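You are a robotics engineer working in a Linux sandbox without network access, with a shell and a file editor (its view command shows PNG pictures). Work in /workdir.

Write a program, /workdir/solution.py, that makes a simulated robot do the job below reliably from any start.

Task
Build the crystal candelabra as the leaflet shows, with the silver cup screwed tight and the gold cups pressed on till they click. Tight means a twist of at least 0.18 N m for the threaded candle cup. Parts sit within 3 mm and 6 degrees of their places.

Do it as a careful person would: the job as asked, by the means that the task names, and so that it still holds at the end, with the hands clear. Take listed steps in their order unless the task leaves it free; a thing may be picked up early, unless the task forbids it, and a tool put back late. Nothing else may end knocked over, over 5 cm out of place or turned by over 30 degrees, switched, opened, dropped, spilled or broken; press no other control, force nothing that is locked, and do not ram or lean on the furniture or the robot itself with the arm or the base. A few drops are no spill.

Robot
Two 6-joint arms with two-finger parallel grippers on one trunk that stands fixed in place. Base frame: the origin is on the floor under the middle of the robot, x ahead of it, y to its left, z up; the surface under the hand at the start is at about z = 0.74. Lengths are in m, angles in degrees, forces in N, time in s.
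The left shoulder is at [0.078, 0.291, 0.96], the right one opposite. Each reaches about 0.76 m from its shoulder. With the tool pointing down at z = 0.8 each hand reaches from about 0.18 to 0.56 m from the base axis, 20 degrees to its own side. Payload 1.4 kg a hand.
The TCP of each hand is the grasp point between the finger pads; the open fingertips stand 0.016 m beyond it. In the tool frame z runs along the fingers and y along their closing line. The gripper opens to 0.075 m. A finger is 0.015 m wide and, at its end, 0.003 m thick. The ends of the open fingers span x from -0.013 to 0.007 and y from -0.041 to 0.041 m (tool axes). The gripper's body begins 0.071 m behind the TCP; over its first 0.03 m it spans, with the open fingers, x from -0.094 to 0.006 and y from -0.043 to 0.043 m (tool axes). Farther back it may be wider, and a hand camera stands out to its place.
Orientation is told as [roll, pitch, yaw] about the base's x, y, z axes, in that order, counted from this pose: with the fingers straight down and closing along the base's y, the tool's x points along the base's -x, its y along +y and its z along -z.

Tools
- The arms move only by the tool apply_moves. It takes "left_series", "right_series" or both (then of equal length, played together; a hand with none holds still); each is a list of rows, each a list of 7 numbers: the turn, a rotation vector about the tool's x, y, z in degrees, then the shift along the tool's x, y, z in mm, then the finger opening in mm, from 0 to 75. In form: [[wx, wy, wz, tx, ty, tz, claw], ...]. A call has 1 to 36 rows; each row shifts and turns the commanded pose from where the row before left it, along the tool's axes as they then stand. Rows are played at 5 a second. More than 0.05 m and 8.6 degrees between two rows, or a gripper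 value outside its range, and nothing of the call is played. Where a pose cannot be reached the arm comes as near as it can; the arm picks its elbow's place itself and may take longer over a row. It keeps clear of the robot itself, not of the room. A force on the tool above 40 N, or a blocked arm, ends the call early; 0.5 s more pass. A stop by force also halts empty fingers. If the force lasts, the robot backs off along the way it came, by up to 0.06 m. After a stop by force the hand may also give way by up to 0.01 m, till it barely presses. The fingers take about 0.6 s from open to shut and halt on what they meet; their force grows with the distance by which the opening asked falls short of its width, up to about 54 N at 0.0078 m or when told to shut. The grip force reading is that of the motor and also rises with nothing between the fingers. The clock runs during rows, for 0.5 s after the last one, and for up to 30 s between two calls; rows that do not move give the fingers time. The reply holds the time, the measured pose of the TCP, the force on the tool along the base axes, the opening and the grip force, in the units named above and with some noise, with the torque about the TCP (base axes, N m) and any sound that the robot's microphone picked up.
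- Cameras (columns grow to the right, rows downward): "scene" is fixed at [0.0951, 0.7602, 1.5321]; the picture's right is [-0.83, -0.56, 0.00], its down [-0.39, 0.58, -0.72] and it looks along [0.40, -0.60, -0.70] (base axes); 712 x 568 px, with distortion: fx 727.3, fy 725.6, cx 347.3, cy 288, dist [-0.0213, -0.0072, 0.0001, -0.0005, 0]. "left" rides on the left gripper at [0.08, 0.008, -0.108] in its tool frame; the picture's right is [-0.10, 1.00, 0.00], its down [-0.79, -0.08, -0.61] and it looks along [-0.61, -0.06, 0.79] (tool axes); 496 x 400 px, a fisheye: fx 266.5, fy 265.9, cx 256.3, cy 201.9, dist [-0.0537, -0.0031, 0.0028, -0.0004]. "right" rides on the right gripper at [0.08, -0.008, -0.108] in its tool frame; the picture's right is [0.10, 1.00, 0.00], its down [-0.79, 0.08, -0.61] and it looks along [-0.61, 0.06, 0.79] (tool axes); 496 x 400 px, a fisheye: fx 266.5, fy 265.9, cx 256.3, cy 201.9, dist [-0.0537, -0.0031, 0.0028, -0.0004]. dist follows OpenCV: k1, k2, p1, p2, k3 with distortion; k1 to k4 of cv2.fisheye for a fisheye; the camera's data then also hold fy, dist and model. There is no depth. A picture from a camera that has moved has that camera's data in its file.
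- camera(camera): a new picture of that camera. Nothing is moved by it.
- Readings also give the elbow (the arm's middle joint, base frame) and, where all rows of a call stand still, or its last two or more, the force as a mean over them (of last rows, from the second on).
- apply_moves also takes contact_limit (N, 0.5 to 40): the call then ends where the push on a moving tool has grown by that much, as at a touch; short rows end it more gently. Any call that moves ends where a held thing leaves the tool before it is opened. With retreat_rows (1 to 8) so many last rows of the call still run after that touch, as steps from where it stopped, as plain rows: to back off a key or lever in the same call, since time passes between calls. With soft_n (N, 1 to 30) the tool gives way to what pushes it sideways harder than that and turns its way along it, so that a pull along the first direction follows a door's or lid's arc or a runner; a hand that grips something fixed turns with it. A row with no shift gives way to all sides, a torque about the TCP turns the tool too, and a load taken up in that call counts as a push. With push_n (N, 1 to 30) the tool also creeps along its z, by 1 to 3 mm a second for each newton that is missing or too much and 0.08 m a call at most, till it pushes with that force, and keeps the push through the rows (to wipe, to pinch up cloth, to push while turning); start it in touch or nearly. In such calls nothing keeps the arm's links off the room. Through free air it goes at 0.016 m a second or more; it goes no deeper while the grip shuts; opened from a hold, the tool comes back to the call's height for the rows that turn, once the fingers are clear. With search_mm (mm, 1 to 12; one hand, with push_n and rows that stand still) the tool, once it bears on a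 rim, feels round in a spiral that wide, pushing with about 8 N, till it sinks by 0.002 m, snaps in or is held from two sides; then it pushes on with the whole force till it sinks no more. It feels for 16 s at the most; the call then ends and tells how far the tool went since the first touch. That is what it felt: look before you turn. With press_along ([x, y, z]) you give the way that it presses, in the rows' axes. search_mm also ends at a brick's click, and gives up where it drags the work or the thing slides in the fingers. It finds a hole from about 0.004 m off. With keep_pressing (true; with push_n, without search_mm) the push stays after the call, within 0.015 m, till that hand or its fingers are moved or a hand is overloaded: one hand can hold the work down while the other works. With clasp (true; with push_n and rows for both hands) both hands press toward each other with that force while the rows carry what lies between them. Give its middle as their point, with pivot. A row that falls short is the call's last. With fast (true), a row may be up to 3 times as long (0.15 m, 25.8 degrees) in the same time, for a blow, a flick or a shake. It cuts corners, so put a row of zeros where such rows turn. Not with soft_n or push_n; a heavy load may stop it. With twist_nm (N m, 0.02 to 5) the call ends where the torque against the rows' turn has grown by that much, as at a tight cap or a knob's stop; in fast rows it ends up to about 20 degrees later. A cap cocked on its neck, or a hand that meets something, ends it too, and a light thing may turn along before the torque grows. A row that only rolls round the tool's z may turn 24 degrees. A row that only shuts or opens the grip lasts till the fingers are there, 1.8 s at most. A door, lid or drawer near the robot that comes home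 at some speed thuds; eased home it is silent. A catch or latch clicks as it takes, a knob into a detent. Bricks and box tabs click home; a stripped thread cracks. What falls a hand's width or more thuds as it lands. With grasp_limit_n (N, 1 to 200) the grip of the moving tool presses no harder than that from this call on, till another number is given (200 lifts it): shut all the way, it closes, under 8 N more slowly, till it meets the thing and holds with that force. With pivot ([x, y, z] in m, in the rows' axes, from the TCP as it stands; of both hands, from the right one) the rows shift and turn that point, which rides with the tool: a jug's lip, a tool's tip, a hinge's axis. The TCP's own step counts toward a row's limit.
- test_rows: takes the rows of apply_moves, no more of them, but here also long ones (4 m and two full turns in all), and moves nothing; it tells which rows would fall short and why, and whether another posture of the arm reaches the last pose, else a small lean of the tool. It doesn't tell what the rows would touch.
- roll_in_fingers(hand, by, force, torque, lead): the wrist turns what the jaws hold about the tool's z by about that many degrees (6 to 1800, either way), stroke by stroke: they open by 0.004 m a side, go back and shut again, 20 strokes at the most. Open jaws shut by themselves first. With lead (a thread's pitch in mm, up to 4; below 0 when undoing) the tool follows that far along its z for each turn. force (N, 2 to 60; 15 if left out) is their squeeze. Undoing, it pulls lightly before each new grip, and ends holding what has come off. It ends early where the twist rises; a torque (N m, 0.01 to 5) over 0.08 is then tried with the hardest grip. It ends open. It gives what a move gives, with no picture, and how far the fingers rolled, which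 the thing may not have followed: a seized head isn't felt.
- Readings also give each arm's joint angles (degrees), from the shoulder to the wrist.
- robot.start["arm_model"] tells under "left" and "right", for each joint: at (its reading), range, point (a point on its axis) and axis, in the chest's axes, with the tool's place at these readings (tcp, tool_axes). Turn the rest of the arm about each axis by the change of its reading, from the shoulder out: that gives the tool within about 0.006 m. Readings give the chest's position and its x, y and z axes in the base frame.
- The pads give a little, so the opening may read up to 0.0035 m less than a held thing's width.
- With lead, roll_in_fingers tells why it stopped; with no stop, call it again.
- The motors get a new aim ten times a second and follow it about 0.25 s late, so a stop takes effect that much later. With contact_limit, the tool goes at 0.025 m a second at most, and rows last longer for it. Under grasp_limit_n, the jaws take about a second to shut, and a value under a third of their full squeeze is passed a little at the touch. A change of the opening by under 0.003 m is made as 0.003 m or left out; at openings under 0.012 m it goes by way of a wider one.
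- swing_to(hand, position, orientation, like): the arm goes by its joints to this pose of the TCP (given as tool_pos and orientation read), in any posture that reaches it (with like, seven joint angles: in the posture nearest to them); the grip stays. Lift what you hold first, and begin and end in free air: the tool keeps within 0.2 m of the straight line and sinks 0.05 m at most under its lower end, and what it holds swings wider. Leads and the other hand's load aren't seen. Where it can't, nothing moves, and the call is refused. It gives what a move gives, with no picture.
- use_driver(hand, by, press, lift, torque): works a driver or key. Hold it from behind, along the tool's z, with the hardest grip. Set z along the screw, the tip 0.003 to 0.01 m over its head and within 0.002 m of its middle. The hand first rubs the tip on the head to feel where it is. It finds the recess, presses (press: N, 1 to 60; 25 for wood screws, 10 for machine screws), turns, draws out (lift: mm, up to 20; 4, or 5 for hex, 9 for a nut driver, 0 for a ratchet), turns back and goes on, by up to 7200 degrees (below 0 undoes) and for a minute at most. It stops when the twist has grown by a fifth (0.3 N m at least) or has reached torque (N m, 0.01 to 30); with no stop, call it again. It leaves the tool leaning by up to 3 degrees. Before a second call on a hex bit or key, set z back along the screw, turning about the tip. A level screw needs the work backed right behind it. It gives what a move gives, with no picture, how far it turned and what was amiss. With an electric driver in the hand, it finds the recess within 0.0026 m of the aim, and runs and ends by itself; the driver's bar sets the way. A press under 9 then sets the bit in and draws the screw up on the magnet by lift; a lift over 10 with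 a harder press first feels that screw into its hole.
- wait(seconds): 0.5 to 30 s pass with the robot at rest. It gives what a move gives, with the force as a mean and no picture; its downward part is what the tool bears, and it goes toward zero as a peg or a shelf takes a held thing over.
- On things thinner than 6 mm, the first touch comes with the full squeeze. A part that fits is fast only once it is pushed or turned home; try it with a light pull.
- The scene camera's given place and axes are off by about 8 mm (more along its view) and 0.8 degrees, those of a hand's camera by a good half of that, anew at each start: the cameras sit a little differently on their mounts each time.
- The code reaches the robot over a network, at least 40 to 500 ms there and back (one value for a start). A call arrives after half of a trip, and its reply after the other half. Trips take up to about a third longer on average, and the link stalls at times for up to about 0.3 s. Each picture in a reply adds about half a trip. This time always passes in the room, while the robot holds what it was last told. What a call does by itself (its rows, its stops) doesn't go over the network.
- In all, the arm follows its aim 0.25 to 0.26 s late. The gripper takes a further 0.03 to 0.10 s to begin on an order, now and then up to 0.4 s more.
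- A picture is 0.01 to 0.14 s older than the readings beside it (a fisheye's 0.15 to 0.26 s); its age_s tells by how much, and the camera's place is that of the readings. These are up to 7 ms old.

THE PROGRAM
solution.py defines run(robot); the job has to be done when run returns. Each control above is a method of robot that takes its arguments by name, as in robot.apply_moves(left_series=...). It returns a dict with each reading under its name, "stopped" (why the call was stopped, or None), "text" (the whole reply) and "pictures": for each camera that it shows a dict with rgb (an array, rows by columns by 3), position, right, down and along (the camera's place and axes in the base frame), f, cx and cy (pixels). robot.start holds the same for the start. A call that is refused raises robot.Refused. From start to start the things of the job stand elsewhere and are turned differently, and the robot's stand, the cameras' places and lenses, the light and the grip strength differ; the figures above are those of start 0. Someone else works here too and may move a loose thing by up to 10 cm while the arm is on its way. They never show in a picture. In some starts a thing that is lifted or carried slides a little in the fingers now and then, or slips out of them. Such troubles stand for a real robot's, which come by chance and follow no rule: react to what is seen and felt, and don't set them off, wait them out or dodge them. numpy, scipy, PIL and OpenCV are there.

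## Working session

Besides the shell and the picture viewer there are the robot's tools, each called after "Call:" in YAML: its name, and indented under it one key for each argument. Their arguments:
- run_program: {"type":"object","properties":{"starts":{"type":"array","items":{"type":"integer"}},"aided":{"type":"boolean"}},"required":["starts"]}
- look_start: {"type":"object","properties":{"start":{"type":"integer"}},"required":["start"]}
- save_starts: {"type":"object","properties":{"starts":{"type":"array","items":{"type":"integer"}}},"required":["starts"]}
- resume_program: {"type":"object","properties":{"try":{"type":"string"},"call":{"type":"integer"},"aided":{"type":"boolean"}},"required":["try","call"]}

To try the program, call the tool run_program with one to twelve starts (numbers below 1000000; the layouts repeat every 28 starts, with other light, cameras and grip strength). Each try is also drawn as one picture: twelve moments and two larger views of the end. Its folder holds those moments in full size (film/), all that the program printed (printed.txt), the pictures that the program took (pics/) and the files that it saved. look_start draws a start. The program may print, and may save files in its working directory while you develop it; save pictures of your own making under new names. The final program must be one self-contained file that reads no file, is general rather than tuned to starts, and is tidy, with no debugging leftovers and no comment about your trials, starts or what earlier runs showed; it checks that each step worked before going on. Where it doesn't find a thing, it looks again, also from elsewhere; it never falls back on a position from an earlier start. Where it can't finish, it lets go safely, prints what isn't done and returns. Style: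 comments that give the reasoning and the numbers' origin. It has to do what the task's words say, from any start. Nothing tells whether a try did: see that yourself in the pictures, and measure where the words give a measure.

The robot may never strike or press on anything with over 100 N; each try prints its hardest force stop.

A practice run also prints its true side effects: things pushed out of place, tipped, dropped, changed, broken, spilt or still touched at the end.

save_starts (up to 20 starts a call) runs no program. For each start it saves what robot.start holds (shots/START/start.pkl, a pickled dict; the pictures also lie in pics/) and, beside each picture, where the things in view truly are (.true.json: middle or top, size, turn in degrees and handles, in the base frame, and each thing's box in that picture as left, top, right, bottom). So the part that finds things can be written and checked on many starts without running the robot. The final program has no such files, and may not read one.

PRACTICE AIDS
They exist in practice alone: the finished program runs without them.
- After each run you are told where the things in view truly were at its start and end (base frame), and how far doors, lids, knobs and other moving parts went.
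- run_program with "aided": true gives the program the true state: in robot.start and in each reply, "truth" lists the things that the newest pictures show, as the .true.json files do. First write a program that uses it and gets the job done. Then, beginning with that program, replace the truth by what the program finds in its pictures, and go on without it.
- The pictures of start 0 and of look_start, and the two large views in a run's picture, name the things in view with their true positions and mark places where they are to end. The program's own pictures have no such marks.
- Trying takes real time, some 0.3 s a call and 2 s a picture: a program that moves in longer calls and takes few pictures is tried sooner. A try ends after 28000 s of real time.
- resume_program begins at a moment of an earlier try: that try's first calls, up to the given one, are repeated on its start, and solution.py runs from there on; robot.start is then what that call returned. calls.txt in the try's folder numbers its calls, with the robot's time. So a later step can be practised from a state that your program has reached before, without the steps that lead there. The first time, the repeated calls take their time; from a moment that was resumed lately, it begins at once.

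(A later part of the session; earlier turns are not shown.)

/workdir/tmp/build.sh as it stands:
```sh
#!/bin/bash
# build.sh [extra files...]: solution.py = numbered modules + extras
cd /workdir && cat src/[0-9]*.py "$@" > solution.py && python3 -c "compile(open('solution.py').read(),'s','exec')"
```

```bash
cd /workdir; cat src/64_handle.py
```

```text
# ======================================================================================
# Taking parts, passing them from hand to hand and setting them down
# ======================================================================================

SQUEEZE = {FOOT: 60, CROSS_ARM: 60}  # N; 20 holds any of the light parts
SPARE = 12 * MM  # by how much the fingers open to let a part go: 6 mm a side clears it in spite of the arm's errors
RUN_UP = 32 * MM  # from how far the second hand comes onto a part: twice what the fingertips stand beyond the TCP
# Places on the mat where a part may be set down.
SPARE_SPOTS = grid(np.arange(0.28, 0.58, 0.02), np.arange(-0.56, 0.57, 0.02), [0.0]).reshape(-1, 3)


def meetings(giver, tool, width, puts, least):
    """Ways for the other hand to take over a part that is held at `tool` (in the part's frame): cost, grip, tool pose.

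    The fingers of the two hands stay at least this far apart.
    """
    hand, found = Obstacles([body.dots() for body in gripper(giver.hand, tool, width + 2 * MM)]), []
    for put in puts:
        tools = spun(SPINS[::18] if put.part.shape is CROSS_ARM else SPINS) @ put.grip.tool
        clear = np.full(len(tools.p), 9 * MM)
        for back in np.array([0, 0.25, 0.55, 1]) * RUN_UP:
            bodies = gripper(giver.other.hand, tools.shifted(-tools.axis * back), put.grip.width + SPARE)
            for body, margin in zip(bodies, np.array([0, 0, 10, 10]) * MM):
                if len(live := np.nonzero(clear > least)[0]):
                    gaps = hand.gap(Body(body.shape, body.pose[live]), 9 * MM + margin) - margin
                    clear[live] = np.minimum(clear[live], gaps)
        costs = put.cost + 1.5 * crowding(clear, least)
        found += [(cost, put.grip, tools[k]) for k, cost in enumerate(costs) if np.isfinite(cost)]
    return sorted(found, key=lambda meeting: meeting[0])


class Handler(Surveyor):
    """Moves parts about."""

    def __init__(self, robot):
        super().__init__(robot)
        self.ghost = []  # the candelabra as it is going to stand

    def take(self, reach):
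        """Pick a part up, looking on the way whether it is still there and where just."""
        arm, part, planned = reach.arm, reach.part, reach.part.pose
        gripped, self.attempt = reach.tool @ reach.grip.spot, (arm, arm.joints(reach.tool))

        def tool(offset):
            return reach.tool.shifted(part.pose @ planned.local(gripped) - gripped + UP * reach.lift + offset)

        # The first look is from higher up, where the hand would not meet a thing that has been moved.
        arm.claw, lookout = reach.opening, reach.way + UP * 60 * MM
        roomy = arm.has_room(arm.joints(tool(lookout)), self.obstacles(), 8 * MM)
        for offset in [lookout] * bool(roomy) + [reach.way]:
            self.travel(arm, arm.joints(tool(offset)))
            pictures = [self.picture(arm)]
            if self.mind_tall(pictures):
                raise Surprise("something tall has been moved")
            if self.confirm(part, pictures) is False:
                self.miss(part.host or part)
                raise Surprise(f"the {part} is no longer where it was")
        if norm(part.middle - planned @ part.shape.middle) > 7 * MM or norm(part.pose.minus(planned)[:3]) > 9 * DEG:
            raise Surprise(f"the {part} does not lie quite as was thought")
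        arm.settle(tool(reach.way / 2), 2 * MM, 1)
        arm.glide(tool(0))
        arm.settle(tool(0), 1.2 * MM)
        # On a slope the hand comes down while the fingers close, so that the lower one skims the table.
        for share in np.linspace(0, 1, 1 + math.ceil(reach.lift / (1.5 * MM)))[1:]:
            # Under 12 mm the gripper would first open wider.
            arm.claw = max(reach.opening + (reach.grip.width - reach.opening) * share, 12.5 * MM)
            arm.glide(tool(-UP * reach.lift * share))
        part.home = part.pose, part.host
        if not self.close_on(arm, part, reach.grip):
            self.lose(part)
            # A pinch that fails has at least turned the part, so the same posture may do next time.
            failure = Trouble if reach.grip.square else Surprise
            raise failure(f"the fingers shut to {arm.gap / MM:.1f} mm on the {part}")
        part.host = None
        up = arm.tool.shifted(UP * 30 * MM)
        arm.glide(up if arm.model.slack(arm.joints(up)) > 0 else arm.tool.shifted(reach.way), load=arm.weight())

    def close_on(self, arm, part, grip):
        """Shut the fingers; True if they hold the part as was meant."""
        arm.set_claw(0, grasp_limit_n=SQUEEZE.get(part.shape, 20))
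        # The opening reads up to 3.5 mm less than the part's width; in a pinch any part of it will do.
        if not (-4 * MM < arm.gap - grip.width < 2.5 * MM if grip.square else arm.gap > 4 * MM):
            return False
        held = arm.tool.inv() @ part.pose
        if arm.gap < grip.width + 10 * MM:
            # The pads square the part up and centre it.
            y, place = np.eye(3)[1], held @ grip.place
            across = held.R @ grip.tool.R[:, 1] if part.shape is CROSS_ARM else unit(y - held.axis * held.axis[1])
            if part.shape is CROSS_ARM:
                place = min([held @ (grip.place * [s, s, 1]) for s in (1, -1)], key=norm)
            held = held.turned(swing(across * np.sign(across[1]), y), place).shifted(-y * place[1])
        arm.held, arm.in_hand, arm.grip, arm.width = part, held, grip, arm.gap
        self.check_hands()
        return True

    def held_guess(self, arm, loose=1.0):
        """The part in the fingers can slide between the pads and swivel about the closing line."""
        sizes = np.r_[1 * DEG, 2 * DEG * loose, 1 * DEG, 1.5 * MM * loose, 0.7 * MM, 1.5 * MM * loose]
        return Guess([arm.held], np.kron(np.eye(2), arm.tool.R) * sizes, arm.tool @ arm.grip.spot)

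    def see_held(self, arm, pictures):
        """Find how the part sits in the fingers; if it does not show where it should, it may have slid far."""
        part, others, both = arm.held, self.others(arm.held), len(pictures) > 1
        # The hand's own camera (the first picture) tells little about how far off the part is. So the other
        # one counts double, and is tried at several distances.
        sight, pictures = unit(part.middle - (arm.tool @ arm.model.mount).p), pictures + pictures[1:]

        def attempt(farther, loose, count):
            part.pose = (arm.tool @ arm.in_hand).shifted(sight * farther * MM)
            search(self.held_guess(arm, loose), pictures, others, count)
            guess = self.held_guess(arm)
            fit([guess], pictures, others, play=2 if both else 0.3)
            return (guess.score - 0.13 - 0.015 * loose) * guess.seen, guess.score, part.pose

        finds = [attempt(farther, 1.5, 800) for farther in (0, 4, -4, 8)] if both else [attempt(0, 1, 600)]
        if max(score for _, score, _ in finds) < (0.4 if both else 0.25):
            finds.append(attempt(0, 4, 4000))
        _, _, part.pose = max(finds, key=lambda find: find[0])
        arm.in_hand = arm.tool.inv() @ part.pose

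    def let_go(self, arm):
        """Let what is under the part take its weight, and open the fingers."""
        if norm(arm.load[:3]) > 1:
            arm.glide(arm.tool, load=arm.weight(0))
        arm.held = None
        arm.set_claw(min(arm.gap + SPARE, WIDE_OPEN))

    def back_off(self, arm, far=35 * MM):
        """Draw the open hand out along whichever line leaves most room."""
        tool, obstacles = arm.tool, self.obstacles(arm)
        ways = ways_out(tool) * far
        q = arm.joints(tool.shifted(ways[:, None] * np.array([0.2, 0.45, 0.7, 1])[:, None]))
        reach, room = (arm.model.slack(q) > 0).all(1), np.full(len(ways), -1.0)
        clear = arm.clearance(q[reach].reshape(-1, 6), obstacles).reshape(-1, 4)
        room[reach] = np.log(np.maximum(clear / (0.1 * MM), 1)).sum(1)  # the narrowest places count most
        arm.glide(tool.shifted(ways[np.argmax(room)]), load=NO_LOAD)

    def meeting_place(self, giver, puts):
        """How the other hand can best take over: the giver's posture, the new grip, and its pose on the part."""
        taker, part, random, count = giver.other, giver.held, self.random, 40000
        options = meetings(giver, giver.in_hand.inv(), giver.gap, puts, 2.2 * MM)[:60]
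        if not options:
            raise Trouble(f"no room for a second hand on the {part}")
        # Try the part in many places and attitudes in front of the chest; low ones are better, should it fall.
        costs, grips, on_part = zip(*options)
        which = random.integers(len(options), size=count)
        place = random.uniform([0.3, -0.25, 0.84], [0.52, 0.25, 1.08], (count, 3))
        heading, (lean, bank) = random.normal(-SIDE[taker.hand] * 50, 40, count), random.uniform(0, 120, (2, count))
        tools = Pose(attitude(heading * DEG, lean * DEG, (2 * bank - 120) * DEG), place)
        takes, nears = taker.joints(tools), taker.joints(tools.shifted(-tools.axis * RUN_UP))
        gives = giver.joints(tools @ Pose.stack(on_part)[which].inv() @ giver.in_hand.inv())
        cost = (np.array(costs)[which] + 2 * strain(taker, takes) + 2 * strain(taker, nears) + strain(giver, gives)
                + 4 * place[:, 2] + 0.1 * np.nan_to_num(takes[:, 4:] ** 2 + gives[:, 4:] ** 2).sum(1)
                + 0.5 * np.nan_to_num(norm((gives - giver.q) * JOINT_LEVERS)))
        for built in self.parts:  # nor should it fall on the work
            cost += 0.2 * built.built * (norm(place[:, :2] - built.middle[:2]) < 0.09)
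        obstacles, order = self.obstacles(), np.argsort(cost)[:min(800, np.isfinite(cost).sum())]
        clear = np.minimum(taker.clearance(nears[order], obstacles),
                           giver.clearance(gives[order], obstacles, cargo=giver.cargo))
        for k in order[clear > 25 * MM]:
            links = Obstacles([body.dots() for body in giver.bodies(gives[k])[4:]])
            if taker.clearance(np.array([takes[k], nears[k]]), links).min() > 20 * MM:
                return gives[k], grips[which[k]], on_part[which[k]]
        raise Trouble(f"no place to hand the {part} over")

    def hand_over(self, giver, puts):
        """Pass the held part to the other hand, which takes it with the grip of one of `puts`."""
        taker, part = giver.other, giver.held
        posture, grip, local = self.meeting_place(giver, puts)
        self.travel(giver, posture)
        taker.claw, tool = grip.width + SPARE, part.pose @ local
        self.travel(taker, taker.joints(tool.shifted(-tool.axis * RUN_UP)))
        self.see_held(giver, [self.picture(giver), self.picture(taker)])
        tool = part.pose @ local
        taker.glide(tool.shifted(-tool.axis * RUN_UP / 2))
        taker.glide(tool)
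        taker.settle(tool, 1.2 * MM)
        if not self.close_on(taker, part, grip):
            raise Trouble(f"the second hand shut to {taker.gap / MM:.1f} mm on the {part}")
        giver.held = None
        giver.set_claw(giver.gap + 10 * MM)
        self.back_off(giver)
        taker.glide(taker.tool, load=taker.weight())
        self.see_held(taker, [self.picture(taker), self.picture(giver)])

    def carry(self, arm, tool):
        """Bring the held part to a pose just over the table: on a straight line and low if there is room."""
        obstacles = self.obstacles()
        for lift in np.array([0, 35, 60]) * MM:
            corners = [arm.tool, arm.tool.shifted(UP * lift), tool.shifted(UP * (lift + 25 * MM))]
            q = np.concatenate([arm.line(a, b) for a, b in zip(corners, corners[1:])])
            if arm.has_room(q[len(q) // 10:], obstacles, 8 * MM) and arm.has_room(q, obstacles, 1.5 * MM):
                self.make_way(arm, q)
                for corner in corners[1 + (not lift):]:
                    arm.glide(corner, 20 * MM)
                break
        else:
            self.travel(arm, arm.joints(tool.shifted(UP * 30 * MM)))
        arm.glide(tool, 6 * MM)
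        arm.settle(tool, 1.5 * MM, 2)

    def spot_costs(self, arm):
        """How well suited each spare spot is for the held part: in the open, in easy reach, not far to go."""
        bodies = self.others(arm.held) + self.ghost
        dots = thin_out(np.concatenate([self.clutter] + [body.dots() for body in bodies]), 12 * MM)
        # A leaning hand needs the more room beside a thing the taller that is.
        room = (cdist(SPARE_SPOTS[:, :2], dots[:, :2]) - np.minimum(0.6 * (dots[:, 2] - TABLE), 60 * MM)).min(1)
        room -= min(arm.held.shape.radius, 40 * MM)
        return (4 * np.maximum(1 - room / (50 * MM), 0) ** 2 + ((from_shoulder(SPARE_SPOTS) - 0.38) / 0.12) ** 2
                + 2 * norm((SPARE_SPOTS - arm.held.middle)[:, :2]))

    def set_down(self, arm, rests=None, site=None, askew=0):
        """Put the held part on the table, at a site or a spare spot, resting in one of the given ways or as it can."""
        part, random, count = arm.held, self.random, 20000
        if rests is None:
            tilts = [tilt + askew for tilt in RESTS[part.shape] if tilt in (0, *LAID_OUT[part.shape])]
            rests = [resting(part.shape, tilt * DEG, 0) @ spun(spin)
                     for tilt in tilts for spin in (SPINS if tilt else [0])]
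        spots, cost = (SPARE_SPOTS, self.spot_costs(arm)) if site is None else (site[None] * [1, 1, 0], np.zeros(1))
        which = random.choice(np.argsort(cost)[:150], count)
        poses = Pose(about(2, random.uniform(0, 2 * math.pi, count)), spots[which])
        poses = poses @ Pose.stack(rests)[random.integers(len(rests), size=count)]
        tools, opening = poses @ arm.in_hand.inv(), np.full(count, min(arm.gap + SPARE, WIDE_OPEN))
        lift = np.maximum(FLOOR - finger_height(tools, opening), 0.5 * MM)
        trip = np.nan_to_num(norm((arm.joints(tools) - arm.q) * JOINT_LEVERS))
        cost = cost[which] + (lift / (4 * MM)) ** 2 + 0.5 * trip  # by `lift` it would have to fall
        obstacles, tools = self.obstacles(), tools.shifted(UP * lift[:, None])
        if site is None:
            some = np.argsort(cost + strain(arm, arm.joints(tools)))[:1500]
            cost[np.setdiff1d(np.arange(count), some)] = np.inf
            gaps = self.obstacles(more=self.ghost).gap(Body(part.shape, poses[some]), 20 * MM)
            cost[some] += crowding(gaps - 11 * MM)
        best = ranked(arm, tools, cost, opening, obstacles, putting=True)
        if not best and site is None and askew < 60:  # it sits awry in the fingers, so just an edge is to touch
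            return self.set_down(arm, askew=askew + 20)
        if not best:
            raise Trouble(f"no room to set the {part} down")
        _, k, _ = best[0]
        self.attempt = arm, arm.joints(tools[k])
        self.carry(arm, tools[k])
        self.let_go(arm)
        part.pose = poses[k].shifted((part.middle - poses[k] @ part.shape.middle) * [1, 1, 0])
        self.back_off(arm)
        if site is None:  # it may roll
            part.home = part.pose, None
            self.lose(part)

    def easiest(self, part, obstacles):
        """The cheapest square grip of either hand on a part, if there is one."""
        costs = {grip: grip.cost for grip in grips_of(part.shape)}
        return cheapest(reach for arm in self.arms.values() for reach in reaches(arm, part, costs, obstacles))

    def fetch(self, part):
        """Move a part that lies awkwardly, or in the way, to a spare spot; False if no hand can get hold of it."""
        obstacles = self.obstacles()
        reach = self.easiest(part, obstacles)
        if part.shape in PINCHES and (not reach or reach.cost > 2.5):
            near = min(self.arms.values(), key=lambda arm: norm(arm.model.base.p - part.middle))
            reach = cheapest([reach, pinch(near, part, obstacles, self.random)])
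        if not reach:
            return False
        self.take(reach)
        # It is put down just as it lay, so it does not matter how exactly it sits in the fingers.
        lay = part.pose.shifted(np.r_[-part.middle[:2], (reach.tool.p - reach.arm.tool.p)[2]])
        self.set_down(reach.arm, None if part.home[1] else [lay])
        self.restock([part.middle])
        return True
```

```bash
cd /workdir; cat src/66_seat.py
```

```text
# ======================================================================================
# Bringing parts to their seats
# ======================================================================================

# How far the fingers should lean from a part's axis when they seat it, and within how much (degrees): enough
# for the camera to see the part's lower end and for the wrist to stay within its range, but no more.
PITCHES = {FOOT: (36, 12), DROP: (15, 60), GOLD_CUP: (20, 25), SILVER_CUP: (20, 25), CANDLE: (45, 25)}
PLAY = {DROP: 1.5, CANDLE: 0.8}  # how near to its seat's middle a part is brought before it enters (mm); else 0.6
HANDOVER = 1.5  # what it costs to pass a part to the other hand
THREAD, NOTCH = 1.25 * MM, 7.5 * DEG  # the rod's pitch, and the steps in which the silver cup is turned
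SCREWED = UP * 158.5 * MM  # where it bears on the dish
# The twist (N m) that has to be read at two notches in a row: 0.18 is asked for, and the joints' friction
# adds 0.1 or so. At 0.5 the foot turns on the table, which spares the thread.
TIGHT = 0.29
FROM_ABOVE = square_grip(HOLDS[SILVER_CUP][0], 0, (-2, 2), 0.0)  # the grip in which it is turned
OFF_CUP = FROM_ABOVE.width + 14 * MM  # the opening at which the fingers swing back round it


class Seat:
    """Where a part belongs on its host (mm, host's frame), and the height at which it first engages."""

    def __init__(self, shape, host, place, top):
        self.shape, self.host, self.place, self.play = shape, host, np.array(place) * MM, PLAY.get(shape, 0.6) * MM
        self.mouth = np.r_[self.place[:2], top * MM]
        self.depth = self.mouth[2] - self.place[2]

    def entered(self):
        """The part far enough in to be let go; the cross arm points across the table."""
        return Body(self.shape, Pose(about(2, 90 * DEG), self.host.pose @ self.mouth - UP * min(self.depth, 12 * MM)))


def ways_to_put(arm, body, obstacles):
    """How an arm can hold a part at this end pose, cheapest first."""
    pitch, spread = PITCHES.get(body.shape, (30, 25))
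    grips = [grip for grip in grips_of(body.shape) if grip.seats]
    costs = {grip: grip.cost + 0.5 * ((grip.pitch - pitch) / spread) ** 2 for grip in grips}
    return reaches(arm, body, {grip: cost for grip, cost in costs.items() if cost < 4}, obstacles, 4.0, putting=True)


class Fitter(Handler):
    """Seats parts under the eyes of both cameras."""

    def plan(self, parts, target):
        """The cheapest way to bring one of these parts to a target, or None.

        That is its cost, the reach for the part and, if the other hand is to take over, that one's ways to put it.
        """
        def best():
            return min([cost for cost, _, _ in plans], default=np.inf)

        obstacles, plans = self.obstacles(), []
        puts = {arm: ways_to_put(arm, target, self.obstacles(but=parts)) for arm in self.arms.values()}
        for arm in puts:
            for part in parts:
                costs = {put.grip: put.cost for put in puts[arm]}
                plans += [(reach.cost, reach, None) for reach in reaches(arm, part, costs, obstacles)]
        for arm in puts if target.shape is not FOOT else ():
            least = HANDOVER + min([put.cost for put in puts[arm.other]], default=np.inf)
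            costs = {grip: grip.cost for grip in grips_of(target.shape) if least < best()}
            takes = [reach for part in parts for reach in reaches(arm, part, costs, obstacles, 2.0)]
            for reach in sorted(takes, key=lambda reach: reach.cost)[:16]:
                if reach.cost + least + 0.2 < best():
                    # The hands are given more room than they need, since a grip never comes out just as planned.
                    found = meetings(arm, reach.grip.tool, reach.grip.width, puts[arm.other][:40], 3.8 * MM)
                    plans += [(reach.cost + cost + HANDOVER, reach, puts[arm.other]) for cost, _, _ in found[:1]]
        return cheapest(plans)

    def present(self, arm, seat):
        """Hold the part over its seat, with the other hand's camera on the spot; False if this arm cannot."""
        actual = arm.grip._replace(tool=arm.in_hand.inv())
        put = cheapest(reaches(arm, seat.entered(), {actual: 0.0}, self.obstacles(), putting=True))
        if put:
            self.attempt = arm, arm.joints(put.tool)
            self.travel(arm, arm.joints(put.tool.shifted(put.way)))
            self.watch(arm, seat)
        return bool(put)

    def watch(self, arm, seat):
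        """Put the other hand where it sees the seat's mouth from the side, square to this hand's line of sight."""
        spot = seat.host.pose @ seat.mouth
        own = unit(((arm.tool @ arm.model.mount).p - spot) * [1, 1, 0])

        def merit(out):
            return -4 * (out @ own + 0.35) ** 2 - 6 * (out[:, 2] - 0.35) ** 2

        spots = spot + np.array([(x, y, 3) for x in (-9, 9) for y in (-9, 9)]) * MM
        way_down = arm.joints(arm.tool.shifted(-UP * np.linspace(0, 20 * MM + min(seat.depth, 90 * MM), 4)[1:, None]))
        later = [body for q in way_down if np.isfinite(q).all() for body in arm.bodies(q)]
        self.face(arm.other, spot, merit, (0.14, 0.26), arm.bodies() + self.parts, spots, later)

    def see_build(self, pictures, again=False):
        """Follow the work as a whole, which no single stray edge can lead astray."""
        whole = self.family(next(part for part in self.parts if part.shape is FOOT))
        # Its heights are known better than a picture tells them, so each look begins from a level stack.
        for part in whole:
            place = part.host.pose @ part.place if part.host else np.r_[part.pose.p[:2], TABLE]
            part.pose = Pose(swing(part.pose.axis, UP) @ part.pose.R, place)
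        others, before = self.others(*whole), [part.pose for part in whole]
        search(Guess(whole, freedom(np.array([2, 2, 1]) * MM)), pictures, others)
        # The cross arm is loose on the rod until the silver cup clamps it.
        swinging = [self.family(part) for part in whole if part.shape is CROSS_ARM]
        guesses = [Guess([part for part in whole if part not in sum(swinging, [])], freedom(1 * MM))]
        for bodies in swinging:
            guesses.append(Guess(bodies, freedom(0.6 * MM, 0.7 * DEG, 2.5 * DEG), bodies[0].pose.p))
            search(guesses[1], pictures, self.others(*bodies))
        fit(guesses, pictures, others, reach=3, play=2)
        # What is where it should be scores 0.3 or more, and what is not there at all 0.12 at most.
        if swinging and guesses[1].score < 0.25 and not again:
            for part, pose in zip(whole, before):
                part.pose = pose
            self.find_swing(swinging[0][0], pictures)
            self.see_build(pictures, True)
        elif guesses[0].seen > 400 and max(guess.score for guess in guesses) < 0.12:
            self.miss(whole[0])
            raise Surprise("the work is no longer where it was")
        elif swinging and guesses[1].seen > 1000 and guesses[1].score < 0.12:
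            raise Trouble("the cross arm does not show on the rod")

    def find_swing(self, cross, pictures):
        """See how far the cross arm has been turned about the rod."""
        others = self.others(*self.family(cross))
        guesses = [Guess([Body(CROSS_ARM, cross.pose @ spun(angle * DEG))], freedom(1.5 * MM, 0, 2 * DEG), cross.pose.p)
                   for angle in range(-90, 90, 5)]
        best = max(guesses, key=lambda guess: search(guess, pictures, others, 300, 1.5))
        cross.pose = Pose(best.bodies[0].pose.R, cross.pose.p)

    def aim(self, arm, seat, host):
        """Look at the held part and its seat's mouth with both cameras; `host` is moved to where the mouth shows."""
        pictures, part = [self.picture(arm), self.picture(arm.other)], arm.held
        if host is None:
            self.see_build(pictures)
            self.see_held(arm, pictures)
            host = Body(seat.host.shape, seat.host.pose)
        held, mouth = self.held_guess(arm), Guess([host], freedom(0.7 * MM), host.pose @ seat.mouth, 35 * MM)
        others = self.others(part, seat.host)
        search(held, pictures, others + [host])
        search(mouth, pictures, others + [part], 150)
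        fit([held, mouth], pictures, others, reach=3, play=2)
        arm.in_hand = arm.tool.inv() @ part.pose
        return host

    def hold_at(self, arm, place, up=UP):
        """Bring the held part upright, with its lowest point to a place."""
        pose = arm.held.pose
        goal = Pose(swing(pose.axis, up) @ pose.R, place) @ arm.in_hand.inv()
        if arm.model.slack(arm.joints(goal)) < 1 * DEG:
            raise Trouble(f"the {arm.hand} arm cannot hold the {arm.held} upright")
        arm.glide(goal)
        if norm(arm.held.pose.p - place) > 8 * MM:
            raise Trouble(f"the {arm.hand} arm is held back")

    def line_up(self, arm, seat, aside):
        """Bring the held part just above its seat's mouth; returns the host as the cameras see it there."""
        part, up = arm.held, seat.host.pose.axis
        host = self.aim(arm, seat, None)
        if norm((host.pose @ seat.mouth - part.middle)[:2]) > 20 * MM:
            raise Surprise(f"the place for the {part} is not where it was")
        self.hold_at(arm, host.pose @ seat.mouth + up * 6 * MM + aside, up)
        mouth = self.aim(arm, seat, host).pose @ seat.mouth + aside
        # Always coming down, so that friction holds the joints back the same way as in the entry.
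        for rise in (4, 3, 2.5, 2):
            if norm((part.pose.p - mouth)[:2]) < seat.play:
                break
            self.hold_at(arm, mouth + up * rise * MM, up)
        return host

    def lower(self, arm, depth, step):
        """Move the held part straight down; returns how far it fell short."""
        before = arm.held.pose.p
        arm.glide(arm.tool.shifted(-UP * depth), step)
        return depth - (before - arm.held.pose.p)[2]

    def enter(self, arm, seat):
        """Start the held part on its seat. A blocked part shows as lag, since the soft wrist gives first."""
        part, deep = arm.held, min(8 * MM, seat.depth - 1.5 * MM)
        # If it does not go in where the cameras show the seat, it is tried a little to each side: farther
        # along this hand's line of sight than across it, since only the other camera tells that.
        along = unit(((arm.tool @ arm.model.mount).p - part.middle) * [1, 1, 0]) * MM
        across = np.cross(along, UP)
        for aside in (0 * along, 0 * along, 2.5 * along, -2.5 * along, 1.2 * across, -1.2 * across):
            host = self.line_up(arm, seat, aside)
            mouth = host.pose @ seat.mouth
            # Asking for the same depth again adds a newton or two of push, which helps it down a chamfer.
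            for depth in (3 * MM, deep, deep, deep):
                self.lower(arm, part.pose.p[2] - mouth[2] + depth, 2.5 * MM)
                gone = mouth[2] - part.pose.p[2]
                if gone < 0.5 * MM or norm((part.pose.p - mouth)[:2]) > 3 * MM + seat.play:
                    break
                if depth == deep and gone > deep - 2.5 * MM:
                    return host
            arm.relax()
            self.hold_at(arm, mouth + UP * 14 * MM)
        raise Trouble(f"the {part} does not go onto its place")

    def sink(self, arm, seat, host):
        """Take the part down as far as the hand has room to; it slides the rest."""
        depths = np.linspace(0, arm.held.pose.p[2] - (host.pose @ seat.place)[2], 40)
        q = arm.joints(arm.tool.shifted(-UP * depths[:, None]))
        ok = arm.model.slack(q) > 1 * DEG
        ok[ok] = arm.clearance(q[ok], self.obstacles(arm), arm.gap + SPARE / 2) > 2.5 * MM
        left = depths[max(0, np.argmin(np.r_[ok, False]) - 1)] - 1 * MM
        while left > 1 * MM:
            depth = min(left, 40 * MM)
            left -= depth
            if self.lower(arm, depth, 6 * MM) > 4 * MM:  # more than friction leaves of a move: it rests on something
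                break

    def locate(self, part, seat, pictures):
        """Fit a part near its seat; returns the score, and the offset from the seat as the same pictures show that."""
        part.host, part.built = None, False
        self.see_build(pictures)
        part.pose = Pose(swing(part.pose.axis, seat.host.pose.axis) @ part.pose.R, seat.host.pose @ seat.place)
        guess = Guess([part], freedom(np.array([1, 1, 2.5]) * MM, 2 * DEG, 3 * DEG * (part.shape is CROSS_ARM)))
        search(guess, pictures, self.others(part))
        host = Body(seat.host.shape, seat.host.pose)
        around = Guess([host], freedom(0.7 * MM), host.pose @ seat.place, 45 * MM)
        fit([guess, around], pictures, self.others(part, seat.host), play=2)
        return guess.score * min(guess.seen / 100, 1), part.pose.p - host.pose @ seat.place

    def sits(self, part, seat, pictures):
        """Whether the part shows in its seat, in these pictures or from two new sides; it is then taken as built.

        The cameras tell its place to 2 mm or so, and a part that has got that near slides home by its own weight.
        """
        for again in (False, True):
            score, off = self.locate(part, seat, self.view_build(part.middle) if again else pictures)
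            if score > 0.15 and norm(off) < 4 * MM:
                part.built, part.host, part.place = True, seat.host, seat.place
                return True
        return False

    def view_build(self, spot):
        """A picture of a spot on the work by each hand, from its own side."""
        for arm in self.arms.values():
            wish = unit(np.array([-0.3, SIDE[arm.hand], 0.7]))
            self.face(arm, spot, lambda out: 6 * out @ wish, (0.16, 0.3))
        return [self.picture(arm) for arm in self.arms.values()]

    def press(self, arm):
        """Push a gold cup straight down its peg until it clicks.

        That takes some 10 N; at about 21 N the foot would tip over its rim.
        """
        arm.set_claw(0, grasp_limit_n=45)  # so that the pads do not slide under that push
        tool, lag = arm.tool, arm.lag * [1, 1, 1, 1, 1, 0]
        for push in (4, 7, 10, 12, 14, 16, 18, 19.5):
            if "snap" not in self.heard:
                tool = tool.shifted(UP * (arm.tool.p - tool.p)[2])
                arm.load = np.r_[UP * push, arm.in_hand.p]
                arm.play([arm.command(arm.joints(tool), arm.load).plus(lag)] * 3)
        arm.glide(arm.tool, load=NO_LOAD)
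        arm.held.fast = "snap" in self.heard

    def press_again(self, cup):
        """Take a new grip on a gold cup that sits on its peg, and press it."""
        self.see_build(self.view_build(cup.middle))
        puts = [put for arm in self.arms.values() for put in ways_to_put(arm, cup, self.obstacles(but=[cup]))]
        if not (put := cheapest(puts)):
            raise Trouble("no hand has room to press the gold cup")
        arm, self.heard = put.arm, ""
        arm.claw = put.opening
        self.travel(arm, arm.joints(put.tool.shifted(put.way)))
        arm.glide(put.tool, 6 * MM)
        arm.settle(put.tool, 1.2 * MM)
        if self.close_on(arm, cup, put.grip):
            self.press(arm)
        self.let_go(arm)
        self.back_off(arm)
        if not cup.fast:
            raise Trouble("the gold cup does not click")

    def screw(self, cup):
        """Run the silver cup down its thread stroke by stroke, then tighten it."""
        obstacles = self.obstacles(but=[cup])
        ranges = [(arm, stroke_range(arm, cup, obstacles)) for arm in self.arms.values()]
        arm, tools = max(ranges, key=lambda choice: len(choice[1].p))
        if (count := len(tools.p)) < 5:
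            raise Trouble("no hand has room to turn the silver cup")
        above = arm.joints(tools[:, None].shifted(UP * np.array([[32], [16]]) * MM))
        at = np.argmin(strain(arm, above).sum(1) + 0.01 * np.arange(count))
        self.park(arm.other)
        arm.claw = OFF_CUP
        self.travel(arm, above[at, 0])
        self.see_build([self.picture(arm)])
        tools = tools.shifted(cup.pose.p - (tools[0] @ FROM_ABOVE.tool.inv()).p)
        arm.glide(tools[at], 6 * MM)
        arm.settle(tools[at], 1.2 * MM)

        def turn_to(index, gripping=False, **options):
            """Turn the hand about the cup, and follow its thread down if gripping it; returns why that was stopped."""
            nonlocal at, tools
            steps = np.linspace(at, index, abs(index - at) + 1).astype(int)
            sinking = np.minimum((steps - at) * gripping * THREAD * NOTCH / (2 * math.pi), cup.place[2] - SCREWED[2])
            line = arm.command(arm.joints(tools[steps].shifted(-UP * sinking[:, None])), NO_LOAD)
            stopped = arm.play([line[k] for k in [*range(len(steps)), -1, -1]], **options)
            at = int(np.argmin(norm(tools.R[:, :, 0] - arm.tool.R[:, 0]))) if stopped else index
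            sunk = UP * sinking[np.argmin(np.abs(steps - at))]
            tools, cup.place, cup.pose = tools.shifted(-sunk), cup.place - sunk, cup.pose.shifted(-sunk)
            return stopped

        def regrip(index, force):
            arm.relax()
            arm.set_claw(OFF_CUP)
            turn_to(index)
            arm.set_claw(0, grasp_limit_n=force)
            if abs(arm.gap - FROM_ABOVE.width) > 5 * MM:
                raise Trouble(f"the fingers shut to {arm.gap / MM:.1f} mm on the silver cup")

        # It takes about 3.3 turns. Where the twist rises, it is tried notch by notch with the hardest grip.
        for _ in range(math.ceil(7 * 2 * math.pi / NOTCH / (count - 1))):
            regrip(0, 30)
            if turn_to(count - 1, True, twist_nm=0.12):
                regrip(max(0, count // 2 - 8), 200)
                twists = [0]
                while at < count - 1 and not turn_to(at + 1, True):
                    twists.append(arm.reading("ft_torque")[2])
                    if min(twists[-2:]) > TIGHT:
                        arm.relax()
                        arm.set_claw(OFF_CUP)
                        return self.back_off(arm)
        raise Trouble("the silver cup does not get tight")

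    def tighten(self, cup):
        """Screw the silver cup on, and see that it has come down onto the dish."""
        self.screw(cup)
        seat = Seat(SILVER_CUP, cup.host, SCREWED / MM, ROD_TOP)
        _, off = self.locate(cup, seat, self.view_build(cup.middle))
        cup.host, cup.built, cup.place = seat.host, True, seat.place
        if off[2] > 2.5 * MM:  # two turns short, which is more than the cameras can be wrong by
            cup.place = seat.place + UP * min(off[2], 4 * MM)
            raise Trouble("the silver cup is tight before it is down")
        cup.fast = True


def stroke_range(arm, cup, obstacles):
    """The longest run of tool poses round the cup, clockwise from above, that an arm can pass through."""
    tools = Pose(about(2, np.arange(32, -32, -1) * NOTCH), cup.pose.p) @ FROM_ABOVE.tool
    q = arm.joints(tools)
    ok = (arm.model.slack(q) > 4 * DEG) & (arm.model.slack(arm.joints(tools.shifted(UP * 3 * MM))) > 3 * DEG)
    ok[ok] = arm.clearance(q[ok], obstacles, OFF_CUP) > 4 * MM
    runs, _ = ndimage.label(ok)
    return tools[np.nonzero(runs == 1 + np.argmax(np.bincount(runs, minlength=2)[1:]))[0]]
```

```bash
cd /workdir; cat src/70_build.py
```

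```text
# ======================================================================================
# The job
# ======================================================================================

# The leaflet's steps: the part, the step whose part bears it, its place on that one and the height at which
# it first engages (mm). The heights add up from the parts' sizes. The far drop is hung first, so that the
# hand need not reach over the others.
STEPS = [(FOOT, None, (0, 0, 0), 0),
         (LARGE_BALL, 0, (0, 0, 26), ROD_TOP), (RING, 0, (0, 0, 60), ROD_TOP), (LARGE_BALL, 0, (0, 0, 74), ROD_TOP),
         (CROSS_ARM, 0, (0, 0, 108), ROD_TOP),
         *[(DROP, 4, eye - (0, 0, 37), 10) for eye in EYES[[3, 0, 1, 2]]],
         (SMALL_BALL, 0, (0, 0, 124), ROD_TOP), (DISH, 0, (0, 0, 154), ROD_TOP),
         *[(DISH, 4, post + (0, 0, 28), 42) for post in POSTS],
         (SILVER_CUP, 0, (0, 0, 163), ROD_TOP), *[(GOLD_CUP, 4, post + (0, 0, 33), 42) for post in POSTS],
         (CANDLE, 13, (0, 0, 19), 41), (CANDLE, 14, (0, 0, 13), 35), (CANDLE, 15, (0, 0, 13), 35)]
# What a step may fail with: besides a Trouble, geometry that has no solution shows as one of the others.
MISHAPS = (Trouble, ValueError, LookupError, ArithmeticError, cv2.error)


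def ghost_at(site):
    """The finished candelabra at a site, step by step."""
    bodies = [Body(FOOT, Pose(about(2, 90 * DEG), site))]
    for shape, host, place, _ in STEPS[1:]:
        bodies.append(Body(shape, bodies[host].pose @ placed(np.array(place) * MM)))
    return bodies


class Builder(Fitter):
    """Works through the leaflet."""

    def __init__(self, robot):
        super().__init__(robot)
        self.build = {}  # for each step that is done, its part

    def loose(self, shape):
        """The parts of a shape that are still to be used; lost ones are looked for once they are needed."""
        for looked in (False, True):
            if parts := [part for part in self.parts if part.shape is shape and not part.built]:
                return parts
            if not looked:
                self.restock([part.middle for part in self.lost if part.pose and part.shape is shape])
        raise Trouble(f"no {shape.name} is to be found")

    def choose_site(self):
        """The site in front of the chest where least is in the way."""
        sites = grid(np.arange(0.32, 0.45, 0.01), np.arange(-0.14, 0.15, 0.01), [TABLE]).reshape(-1, 3)
        sites = sites[from_shoulder(sites) < 0.395]  # farther out no hand can point straight down at the silver cup
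        outlines = [body.dots()[:, :2] for body in ghost_at(np.zeros(3))]
        base, whole = cKDTree(outlines[0]), cKDTree(np.concatenate(outlines))
        # For each kind of thing: what it has to be clear of, from and to which distance (mm) that matters, and how
        # much. What is used early has only the foot to fear; what stays where it is must leave room for the hands.
        needs = {FOOT: (base, 0, 1, 0), LARGE_BALL: (base, 10, 30, 1), RING: (base, 10, 30, 1),
                 CROSS_ARM: (base, 10, 30, 3), EMPTY_BLOCK: (whole, 10, 50, 20), CANDLE_BLOCK: (whole, 10, 110, 20),
                 None: (whole, 10, 50, 20)}
        cost = 4 * np.abs(sites[:, 1])
        for shape, dots in [(part.shape, part.dots()) for part in self.parts if not part.host] + [(None, self.clutter)]:
            tree, near, far, weight = needs.get(shape, (whole, 15, 70, 1))
            offsets = (thin_out(dots * [1, 1, 0], 8 * MM) - sites[:, None])[..., :2]
            gap = tree.query(offsets, distance_upper_bound=far * MM)[0].min(1, initial=1) / MM
            cost += weight * np.clip((far - gap) / (far - near), 0, 1) ** 2
        return sites[np.argmin(cost)]

    def in_the_way(self, part):
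        """Whether a part lies where the foot is to stand, or could not be reached once the work has grown."""
        if part.shape not in PINCHES and part.shape is not CROSS_ARM or norm(part.middle - self.ghost[0].middle) > 0.3:
            return False
        if not part.host and self.ghost[0].distance(part.dots()).min() < 10 * MM:
            return True
        last = max(k for k, body in enumerate(self.ghost) if body.shape is part.shape)
        now, then = (self.easiest(part, self.obstacles(but=self.loose(FOOT), more=self.ghost[:k])) for k in (0, last))
        return bool(now) and (not then or then.cost > now.cost + 1.2)

    def place_foot(self):
        """Clear a site and stand the foot on it."""
        foot, = self.loose(FOOT)
        self.ghost = self.ghost or ghost_at(self.choose_site())
        site = self.ghost[0].pose.p
        for _ in range(len(STEPS)):
            if parts := [part for part in self.parts if self.in_the_way(part)]:
                self.fetch_one(parts)
            else:
                break
        if norm(foot.pose.p - site) > 8 * MM:
            if not (plan := self.plan([foot], self.ghost[0])):
                raise Trouble("no hand can move the foot")
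            arm = plan[1].arm
            self.take(plan[1])
            self.see_held(arm, [self.picture(arm)])
            self.set_down(arm, site=site)
            foot.pose = placed(np.r_[foot.pose.p[:2], TABLE])
            if not self.confirm(foot, [self.picture(arm)]) or norm(foot.pose.p - site) > 8 * MM:
                self.miss(foot)
                raise Trouble("the foot does not stand at its site")
        foot.built, self.ghost = True, ghost_at(foot.pose.p)
        return foot

    def fetch_one(self, parts):
        """Move one of these parts to a spare spot or, if none can be got hold of, one of their neighbours."""
        near = [other for part in parts for other in self.others(*parts) if other.shape in PINCHES and not other.built
                and norm(other.middle - part.middle) < 0.1]
        for part in sorted(parts, key=lambda part: part.misses) + near:
            if self.fetch(part):
                return
        raise Trouble(f"no hand can get hold of the {parts[0]}")

    def pick(self, seat):
        """Get a part for a seat into a hand; returns the arm, and the other hand's ways if that is to take over."""
        for arm in self.arms.values():
            if arm.held:  # from the try before
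                if arm.held.shape is seat.shape and arm.grip.square:
                    return arm, None
                self.set_down(arm)
        # A part that is very awkward to take where it lies is first moved with whatever grip is easiest.
        for limit in (7, np.inf, np.inf, np.inf):
            if (plan := self.plan(parts := self.loose(seat.shape), seat.entered())) and plan[0] < limit:
                self.take(plan[1])
                return plan[1].arm, plan[2]
            self.fetch_one(parts)
        raise Trouble(f"no hand can bring the {seat.shape.name} to its place")

    def install(self, seat):
        """Bring a part to its seat, and return it."""
        arm, puts = self.pick(seat)
        part = arm.held
        self.see_held(arm, [self.picture(arm)])
        if puts or not self.present(arm, seat):
            self.hand_over(arm, puts or ways_to_put(arm.other, seat.entered(), self.obstacles()))
            if not self.present(arm := arm.other, seat):
                raise Trouble(f"the {part} sits awry in the fingers")
        self.heard = ""
        try:
            self.sink(arm, seat, self.enter(arm, seat))
            if part.shape is GOLD_CUP:
                self.press(arm)
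            self.let_go(arm)
        except Slip:  # it may well have slid into its place
            self.regain(part, part.pose)
            arm.set_claw(arm.width + SPARE)
        part.pose = Pose(swing(part.pose.axis, UP) @ part.pose.R, seat.host.pose @ seat.place)
        self.back_off(arm)
        if not self.sits(part, seat, [self.picture(arm), self.picture(arm.other)]):
            self.lose(part)
            raise Trouble(f"the {part} does not show in its place")
        if part.shape is CROSS_ARM and part.pose.R[1, 0] < 0:
            part.pose = part.pose @ spun(math.pi)  # both ends are alike; the steps count from the left one
        return part

    def free_hands(self, keep=False):
        """Set down (or keep) the part in hand and let go of anything else, wherever a step was broken off."""
        for arm in sorted(self.arms.values(), key=lambda arm: bool(arm.held)):
            arm.relax()
            if arm.held and not arm.held.built:
                if not keep:
                    self.set_down(arm)
            elif arm.held or not arm.claw:
                arm.held = None
                arm.set_claw(min(max(arm.gap, arm.width or 0) + SPARE, WIDE_OPEN))
                self.back_off(arm)

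    def recover(self, keep):
        """Lift the hands over whatever may have been moved, free them, and look for what has got lost."""
        for arm in self.arms.values():
            for veil in self.veils():
                under = veil[0, 2] + 25 * MM - TABLE - min(height(body) for body in arm.bodies() + [arm.held] if body)
                if under > 0 and norm(veil - arm.tool.p).min() < 0.15:
                    q = arm.line(arm.tool, arm.tool.shifted(UP * under))
                    arm.glide(forward(arm.model.base, q[max(0, np.argmin(np.r_[arm.model.slack(q) > 0, False]) - 1)]))
        self.free_hands(keep and not self.veils())
        if not any(arm.held for arm in self.arms.values()):
            self.restock([part.middle for part in self.lost if part.pose], thorough=bool(self.veils()))

    def insist(self, action, *arguments, tries=8):
        """Do something; when it goes wrong, tidy up and begin it again, every other time with the part still in hand.

        A posture that has failed is shunned from then on. A surprise counts as a third of a try only.
        """
        failures = surprises = 0
        for arm in self.arms.values():
            arm.shunned = arm.shunned[:0]
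        while failures + surprises / 3 < tries:
            try:
                self.attempt = None
                if failures or surprises:
                    self.recover(keep=bool(self.build) and (failures % 2 or not failures))
                return action(*arguments)
            except Surprise as trouble:
                print(f"Trouble: {trouble}.")
                surprises += 1
            except MISHAPS as trouble:
                print(f"Trouble: {trouble}.")
                failures += 1
                for arm, posture in [self.attempt] if self.attempt else []:
                    arm.shunned = np.r_[arm.shunned, [posture]]
        raise Trouble("too many tries have failed")

    def seat(self, step):
        shape, host, place, top = STEPS[step]
        return Seat(shape, self.build[host], place, top)

    def do_step(self, step):
        """Do one step of the leaflet; it counts as done only once it has been seen, heard or felt to be."""
        if not step:
            self.build[step] = self.insist(self.place_foot)
            return
        part = self.insist(lambda: self.install(self.seat(step)))
        if part.shape is SILVER_CUP:
            self.insist(self.tighten, part)
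        if part.shape is GOLD_CUP and not part.fast:
            self.insist(self.press_again, part, tries=3)
        self.build[step] = part

    def inspect(self):
        """Look the finished work over; a drop or a candle that has been knocked out since counts as not done."""
        pictures = self.view_build(self.build[4].middle)
        for step, part in list(self.build.items()):
            if part.shape in (DROP, CANDLE) and not self.sits(part, self.seat(step), pictures):
                del self.build[step]
                self.lose(part)

    def assemble(self):
        """Find the kit, work through the leaflet, and mend what the last look shows to be amiss."""
        spots = self.insist(self.survey, tries=2)
        self.insist(lambda: self.restock(spots, thorough=bool(self.veils())), tries=3)
        for _ in range(2):
            for step in range(len(STEPS)):
                if step not in self.build:
                    self.do_step(step)
            self.insist(self.inspect, tries=2)
            if len(self.build) == len(STEPS):
                break

    def withdraw(self):
        """Set down whatever is still held, and take both hands clear of the work."""
        self.free_hands()
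        for arm in self.arms.values():
            self.park(arm)


def run(robot):
    builder = Builder(robot)
    for stage in (builder.assemble, lambda: builder.insist(builder.withdraw, tries=3)):
        try:
            stage()
        except MISHAPS as trouble:
            print(f"Giving up: {trouble}.")
    undone = collections.Counter(shape.name for step, (shape, *_) in enumerate(STEPS) if step not in builder.build)
    if undone:
        print("Not done:", ", ".join(f"{count} x {name}" for name, count in undone.items()))
    else:
        print("The candelabra is built.")
```

```bash
cd /workdir; tmp/build.sh src/x_dev.py; df -h . | tail -1; du -sh runs
```

```text
/dev/vda        252G   12G   71G  14% /
9.3G	runs
```

Call:
run_program:
  starts: [28,29]

```text
start 28: the program ran to its end; ended at 1574 s after 938 calls; force stops 0; side effects: none; picture: runs/048_start28/film.png
truly, at the start (base frame, m): candelabra foot middle [0.593, 0.098, 0.825], turned 177.0 degrees; large crystal ball middle [0.558, 0.48, 0.757], turned 179.0 degrees; spacer ring middle [0.503, -0.009, 0.747], turned 154.0 degrees; large crystal ball middle [0.494, -0.072, 0.757], turned -54.0 degrees; cross arm middle [0.375, 0.275, 0.761], turned -90.0 degrees; small crystal ball middle [0.494, 0.473, 0.755], turned 12.0 degrees; drip dish middle [0.405, -0.082, 0.746], turned 130.0 degrees; drip dish middle [0.264, -0.048, 0.746], turned -59.0 degrees; drip dish middle [0.314, -0.134, 0.746], turned -173.0 degrees; taper candle middle [0.579, -0.202, 0.798], turned -92.0 degrees; taper candle middle [0.577, -0.263, 0.798], turned -92.0 degrees; taper candle middle [0.574, -0.325, 0.798], turned -92.0 degrees; crystal drop middle [0.505, 0.294, 0.746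], turned -125.0 degrees; crystal drop middle [0.456, 0.045, 0.746], turned 74.0 degrees; crystal drop middle [0.727, 0.462, 0.746], turned -122.0 degrees; crystal drop middle [0.627, 0.453, 0.746], turned 91.0 degrees
truly, at the end (base frame, m): candelabra foot middle [0.318, 0.065, 0.825], turned 133.0 degrees; large crystal ball middle [0.318, 0.065, 0.783], turned 118.0 degrees; spacer ring middle [0.318, 0.065, 0.807], turned 152.0 degrees; large crystal ball middle [0.317, 0.065, 0.831], turned -56.0 degrees; cross arm middle [0.317, 0.064, 0.869], turned -91.0 degrees; small crystal ball middle [0.318, 0.065, 0.879], turned -50.0 degrees; drip dish middle [0.321, 0.184, 0.882], turned 127.0 degrees; drip dish middle [0.318, 0.064, 0.9], turned -6.0 degrees; drip dish middle [0.314, -0.055, 0.882], turned 174.0 degrees; taper candle middle [0.314, -0.056, 0.947], turned -60.0 degrees; taper candle middle [0.321, 0.185, 0.947], turned -29.0 degrees; taper candle middle [0.318, 0.065, 0.971], turned -38.0 degrees; crystal drop middle [0.376, 0.062, 0.841], turned -17.0 degrees; crystal drop middle [0.319, 0.124, 0.841], turned 105.0 degrees; crystal drop middle [0.257, 0.066, 0.841], turned 148.0 degrees; crystal drop middle [0.316, 0.005, 0.841], turned 94.0 degrees
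] r=[0. 0. 0.]
[934] locate candle 0.68 [-0.58  0.87 -2.21] 0.2
   fit@[933, 934] foot s=0.35 n=1742 d=[-0.01  0.19 -0.35] r=[0. 0. 0.]; cross arm s=0.50 n=3805 d=[-0.78 -0.31 -0.29] r=[ 0.08  0.17 -0.01]
   fit@[933, 934] candle s=0.45 n=737 d=[-0.78 -1.6  -1.18] r=[ 1.91 -1.07  0.  ]; gold cup s=0.69 n=434 d=[-0.12  0.25 -0.39] r=[0. 0. 0.]
[934] locate candle 0.45 [ 0.33 -0.08 -0.75] 2.2
The candelabra is built.
                                                                                                                                                                                                                                                                                                                                                                                                                                                                                                                                                                                                                                                                                                                                                                                                                                                                                                                                                                                                                                                                                                                                                                                                                                                                                                                                                                                                                                                                                                                                                                                                                                                                                                                                                                                                                                                                                                                                                                                                                                                             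                   
END steps 19 calls 938 t 1574.2 cpu 232 
@144/s0 something tall has been moved.

start 29: the program ran to its end; ended at 1588 s after 1001 calls; force stops 0; side effects: none; picture: runs/048_start29/film.png
truly, at the start (base frame, m): candelabra foot middle [0.508, 0.027, 0.825], turned -95.0 degrees; large crystal ball middle [0.645, 0.146, 0.757], turned -31.0 degrees; spacer ring middle [0.353, -0.027, 0.747], turned 65.0 degrees; large crystal ball middle [0.397, 0.055, 0.757], turned 87.0 degrees; cross arm middle [0.366, 0.286, 0.761], turned 76.0 degrees; small crystal ball middle [0.515, 0.273, 0.755], turned -24.0 degrees; drip dish middle [0.54, -0.105, 0.746], turned 180.0 degrees; drip dish middle [0.418, -0.307, 0.746], turned 49.0 degrees; drip dish middle [0.329, -0.27, 0.746], turned 23.0 degrees; taper candle middle [0.64, -0.11, 0.798], turned -93.0 degrees; taper candle middle [0.637, -0.172, 0.798], turned -93.0 degrees; taper candle middle [0.634, -0.234, 0.798], turned -93.0 degrees; crystal drop middle [0.699, 0.472, 0.746], turned 75.0 degrees; crystal drop middle [0.646, 0.072, 0.746], turned -92.0 degrees; crystal drop middle [0.618, 0.47, 0.746], turned 40.0 degrees; crystal drop middle [0.558, 0.147, 0.746], turned 102.0 degrees
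truly, at the end (base frame, m): candelabra foot middle [0.383, 0.07, 0.825], turned -76.0 degrees; large crystal ball middle [0.383, 0.071, 0.831], turned -72.0 degrees; spacer ring middle [0.383, 0.07, 0.807], turned 75.0 degrees; large crystal ball middle [0.383, 0.071, 0.783], turned 112.0 degrees; cross arm middle [0.383, 0.071, 0.869], turned 88.0 degrees; small crystal ball middle [0.383, 0.071, 0.879], turned -57.0 degrees; drip dish middle [0.387, 0.191, 0.882], turned -139.0 degrees; drip dish middle [0.383, 0.071, 0.9], turned 96.0 degrees; drip dish middle [0.379, -0.048, 0.882], turned 43.0 degrees; taper candle middle [0.378, -0.049, 0.947], turned -70.0 degrees; taper candle middle [0.387, 0.191, 0.947], turned -40.0 degrees; taper candle middle [0.383, 0.07, 0.971], turned -50.0 degrees; crystal drop middle [0.381, 0.012, 0.841], turned 34.0 degrees; crystal drop middle [0.443, 0.07, 0.841], turned -37.0 degrees; crystal drop middle [0.323, 0.074, 0.841], turned -39.0 degrees; crystal drop middle [0.386, 0.131, 0.841], turned -23.0 degrees
0. 0.]
[998] locate candle 0.58 [ 0.29 -0.16 -0.57] 0.6
   fit@[997, 998] foot s=0.43 n=1834 d=[-0.25 -0.49 -0.62] r=[0. 0. 0.]; cross arm s=0.48 n=3376 d=[-0.18 -0.18 -0.58] r=[ 0.05 -0.08 -0.07]
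   fit@[997, 998] candle s=0.50 n=444 d=[-1.33 -0.82 -0.5 ] r=[ 0.87 -0.81  0.  ]; gold cup s=0.70 n=338 d=[0.34 0.19 0.1 ] r=[0. 0. 0.]
[998] locate candle 0.5 [-0.92 -0.21 -0.59] 1.3
The candelabra is built.
                                                                                                                                                                                                                                                                                                                                                                                                                                                                                                                                                                                                                                                                                                                                                                                                                                                                                                                                                                                                                                                                                                                                                                                                                                                                                                                                                                                                                                                                                                                                                                                                                                                                                                                                                                                                                                                                                                                                                                                                                                                                                
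END steps 19 calls 1001 t 1588.0 cpu 236 
@813/s14 the gold cup does not go onto its place.
```

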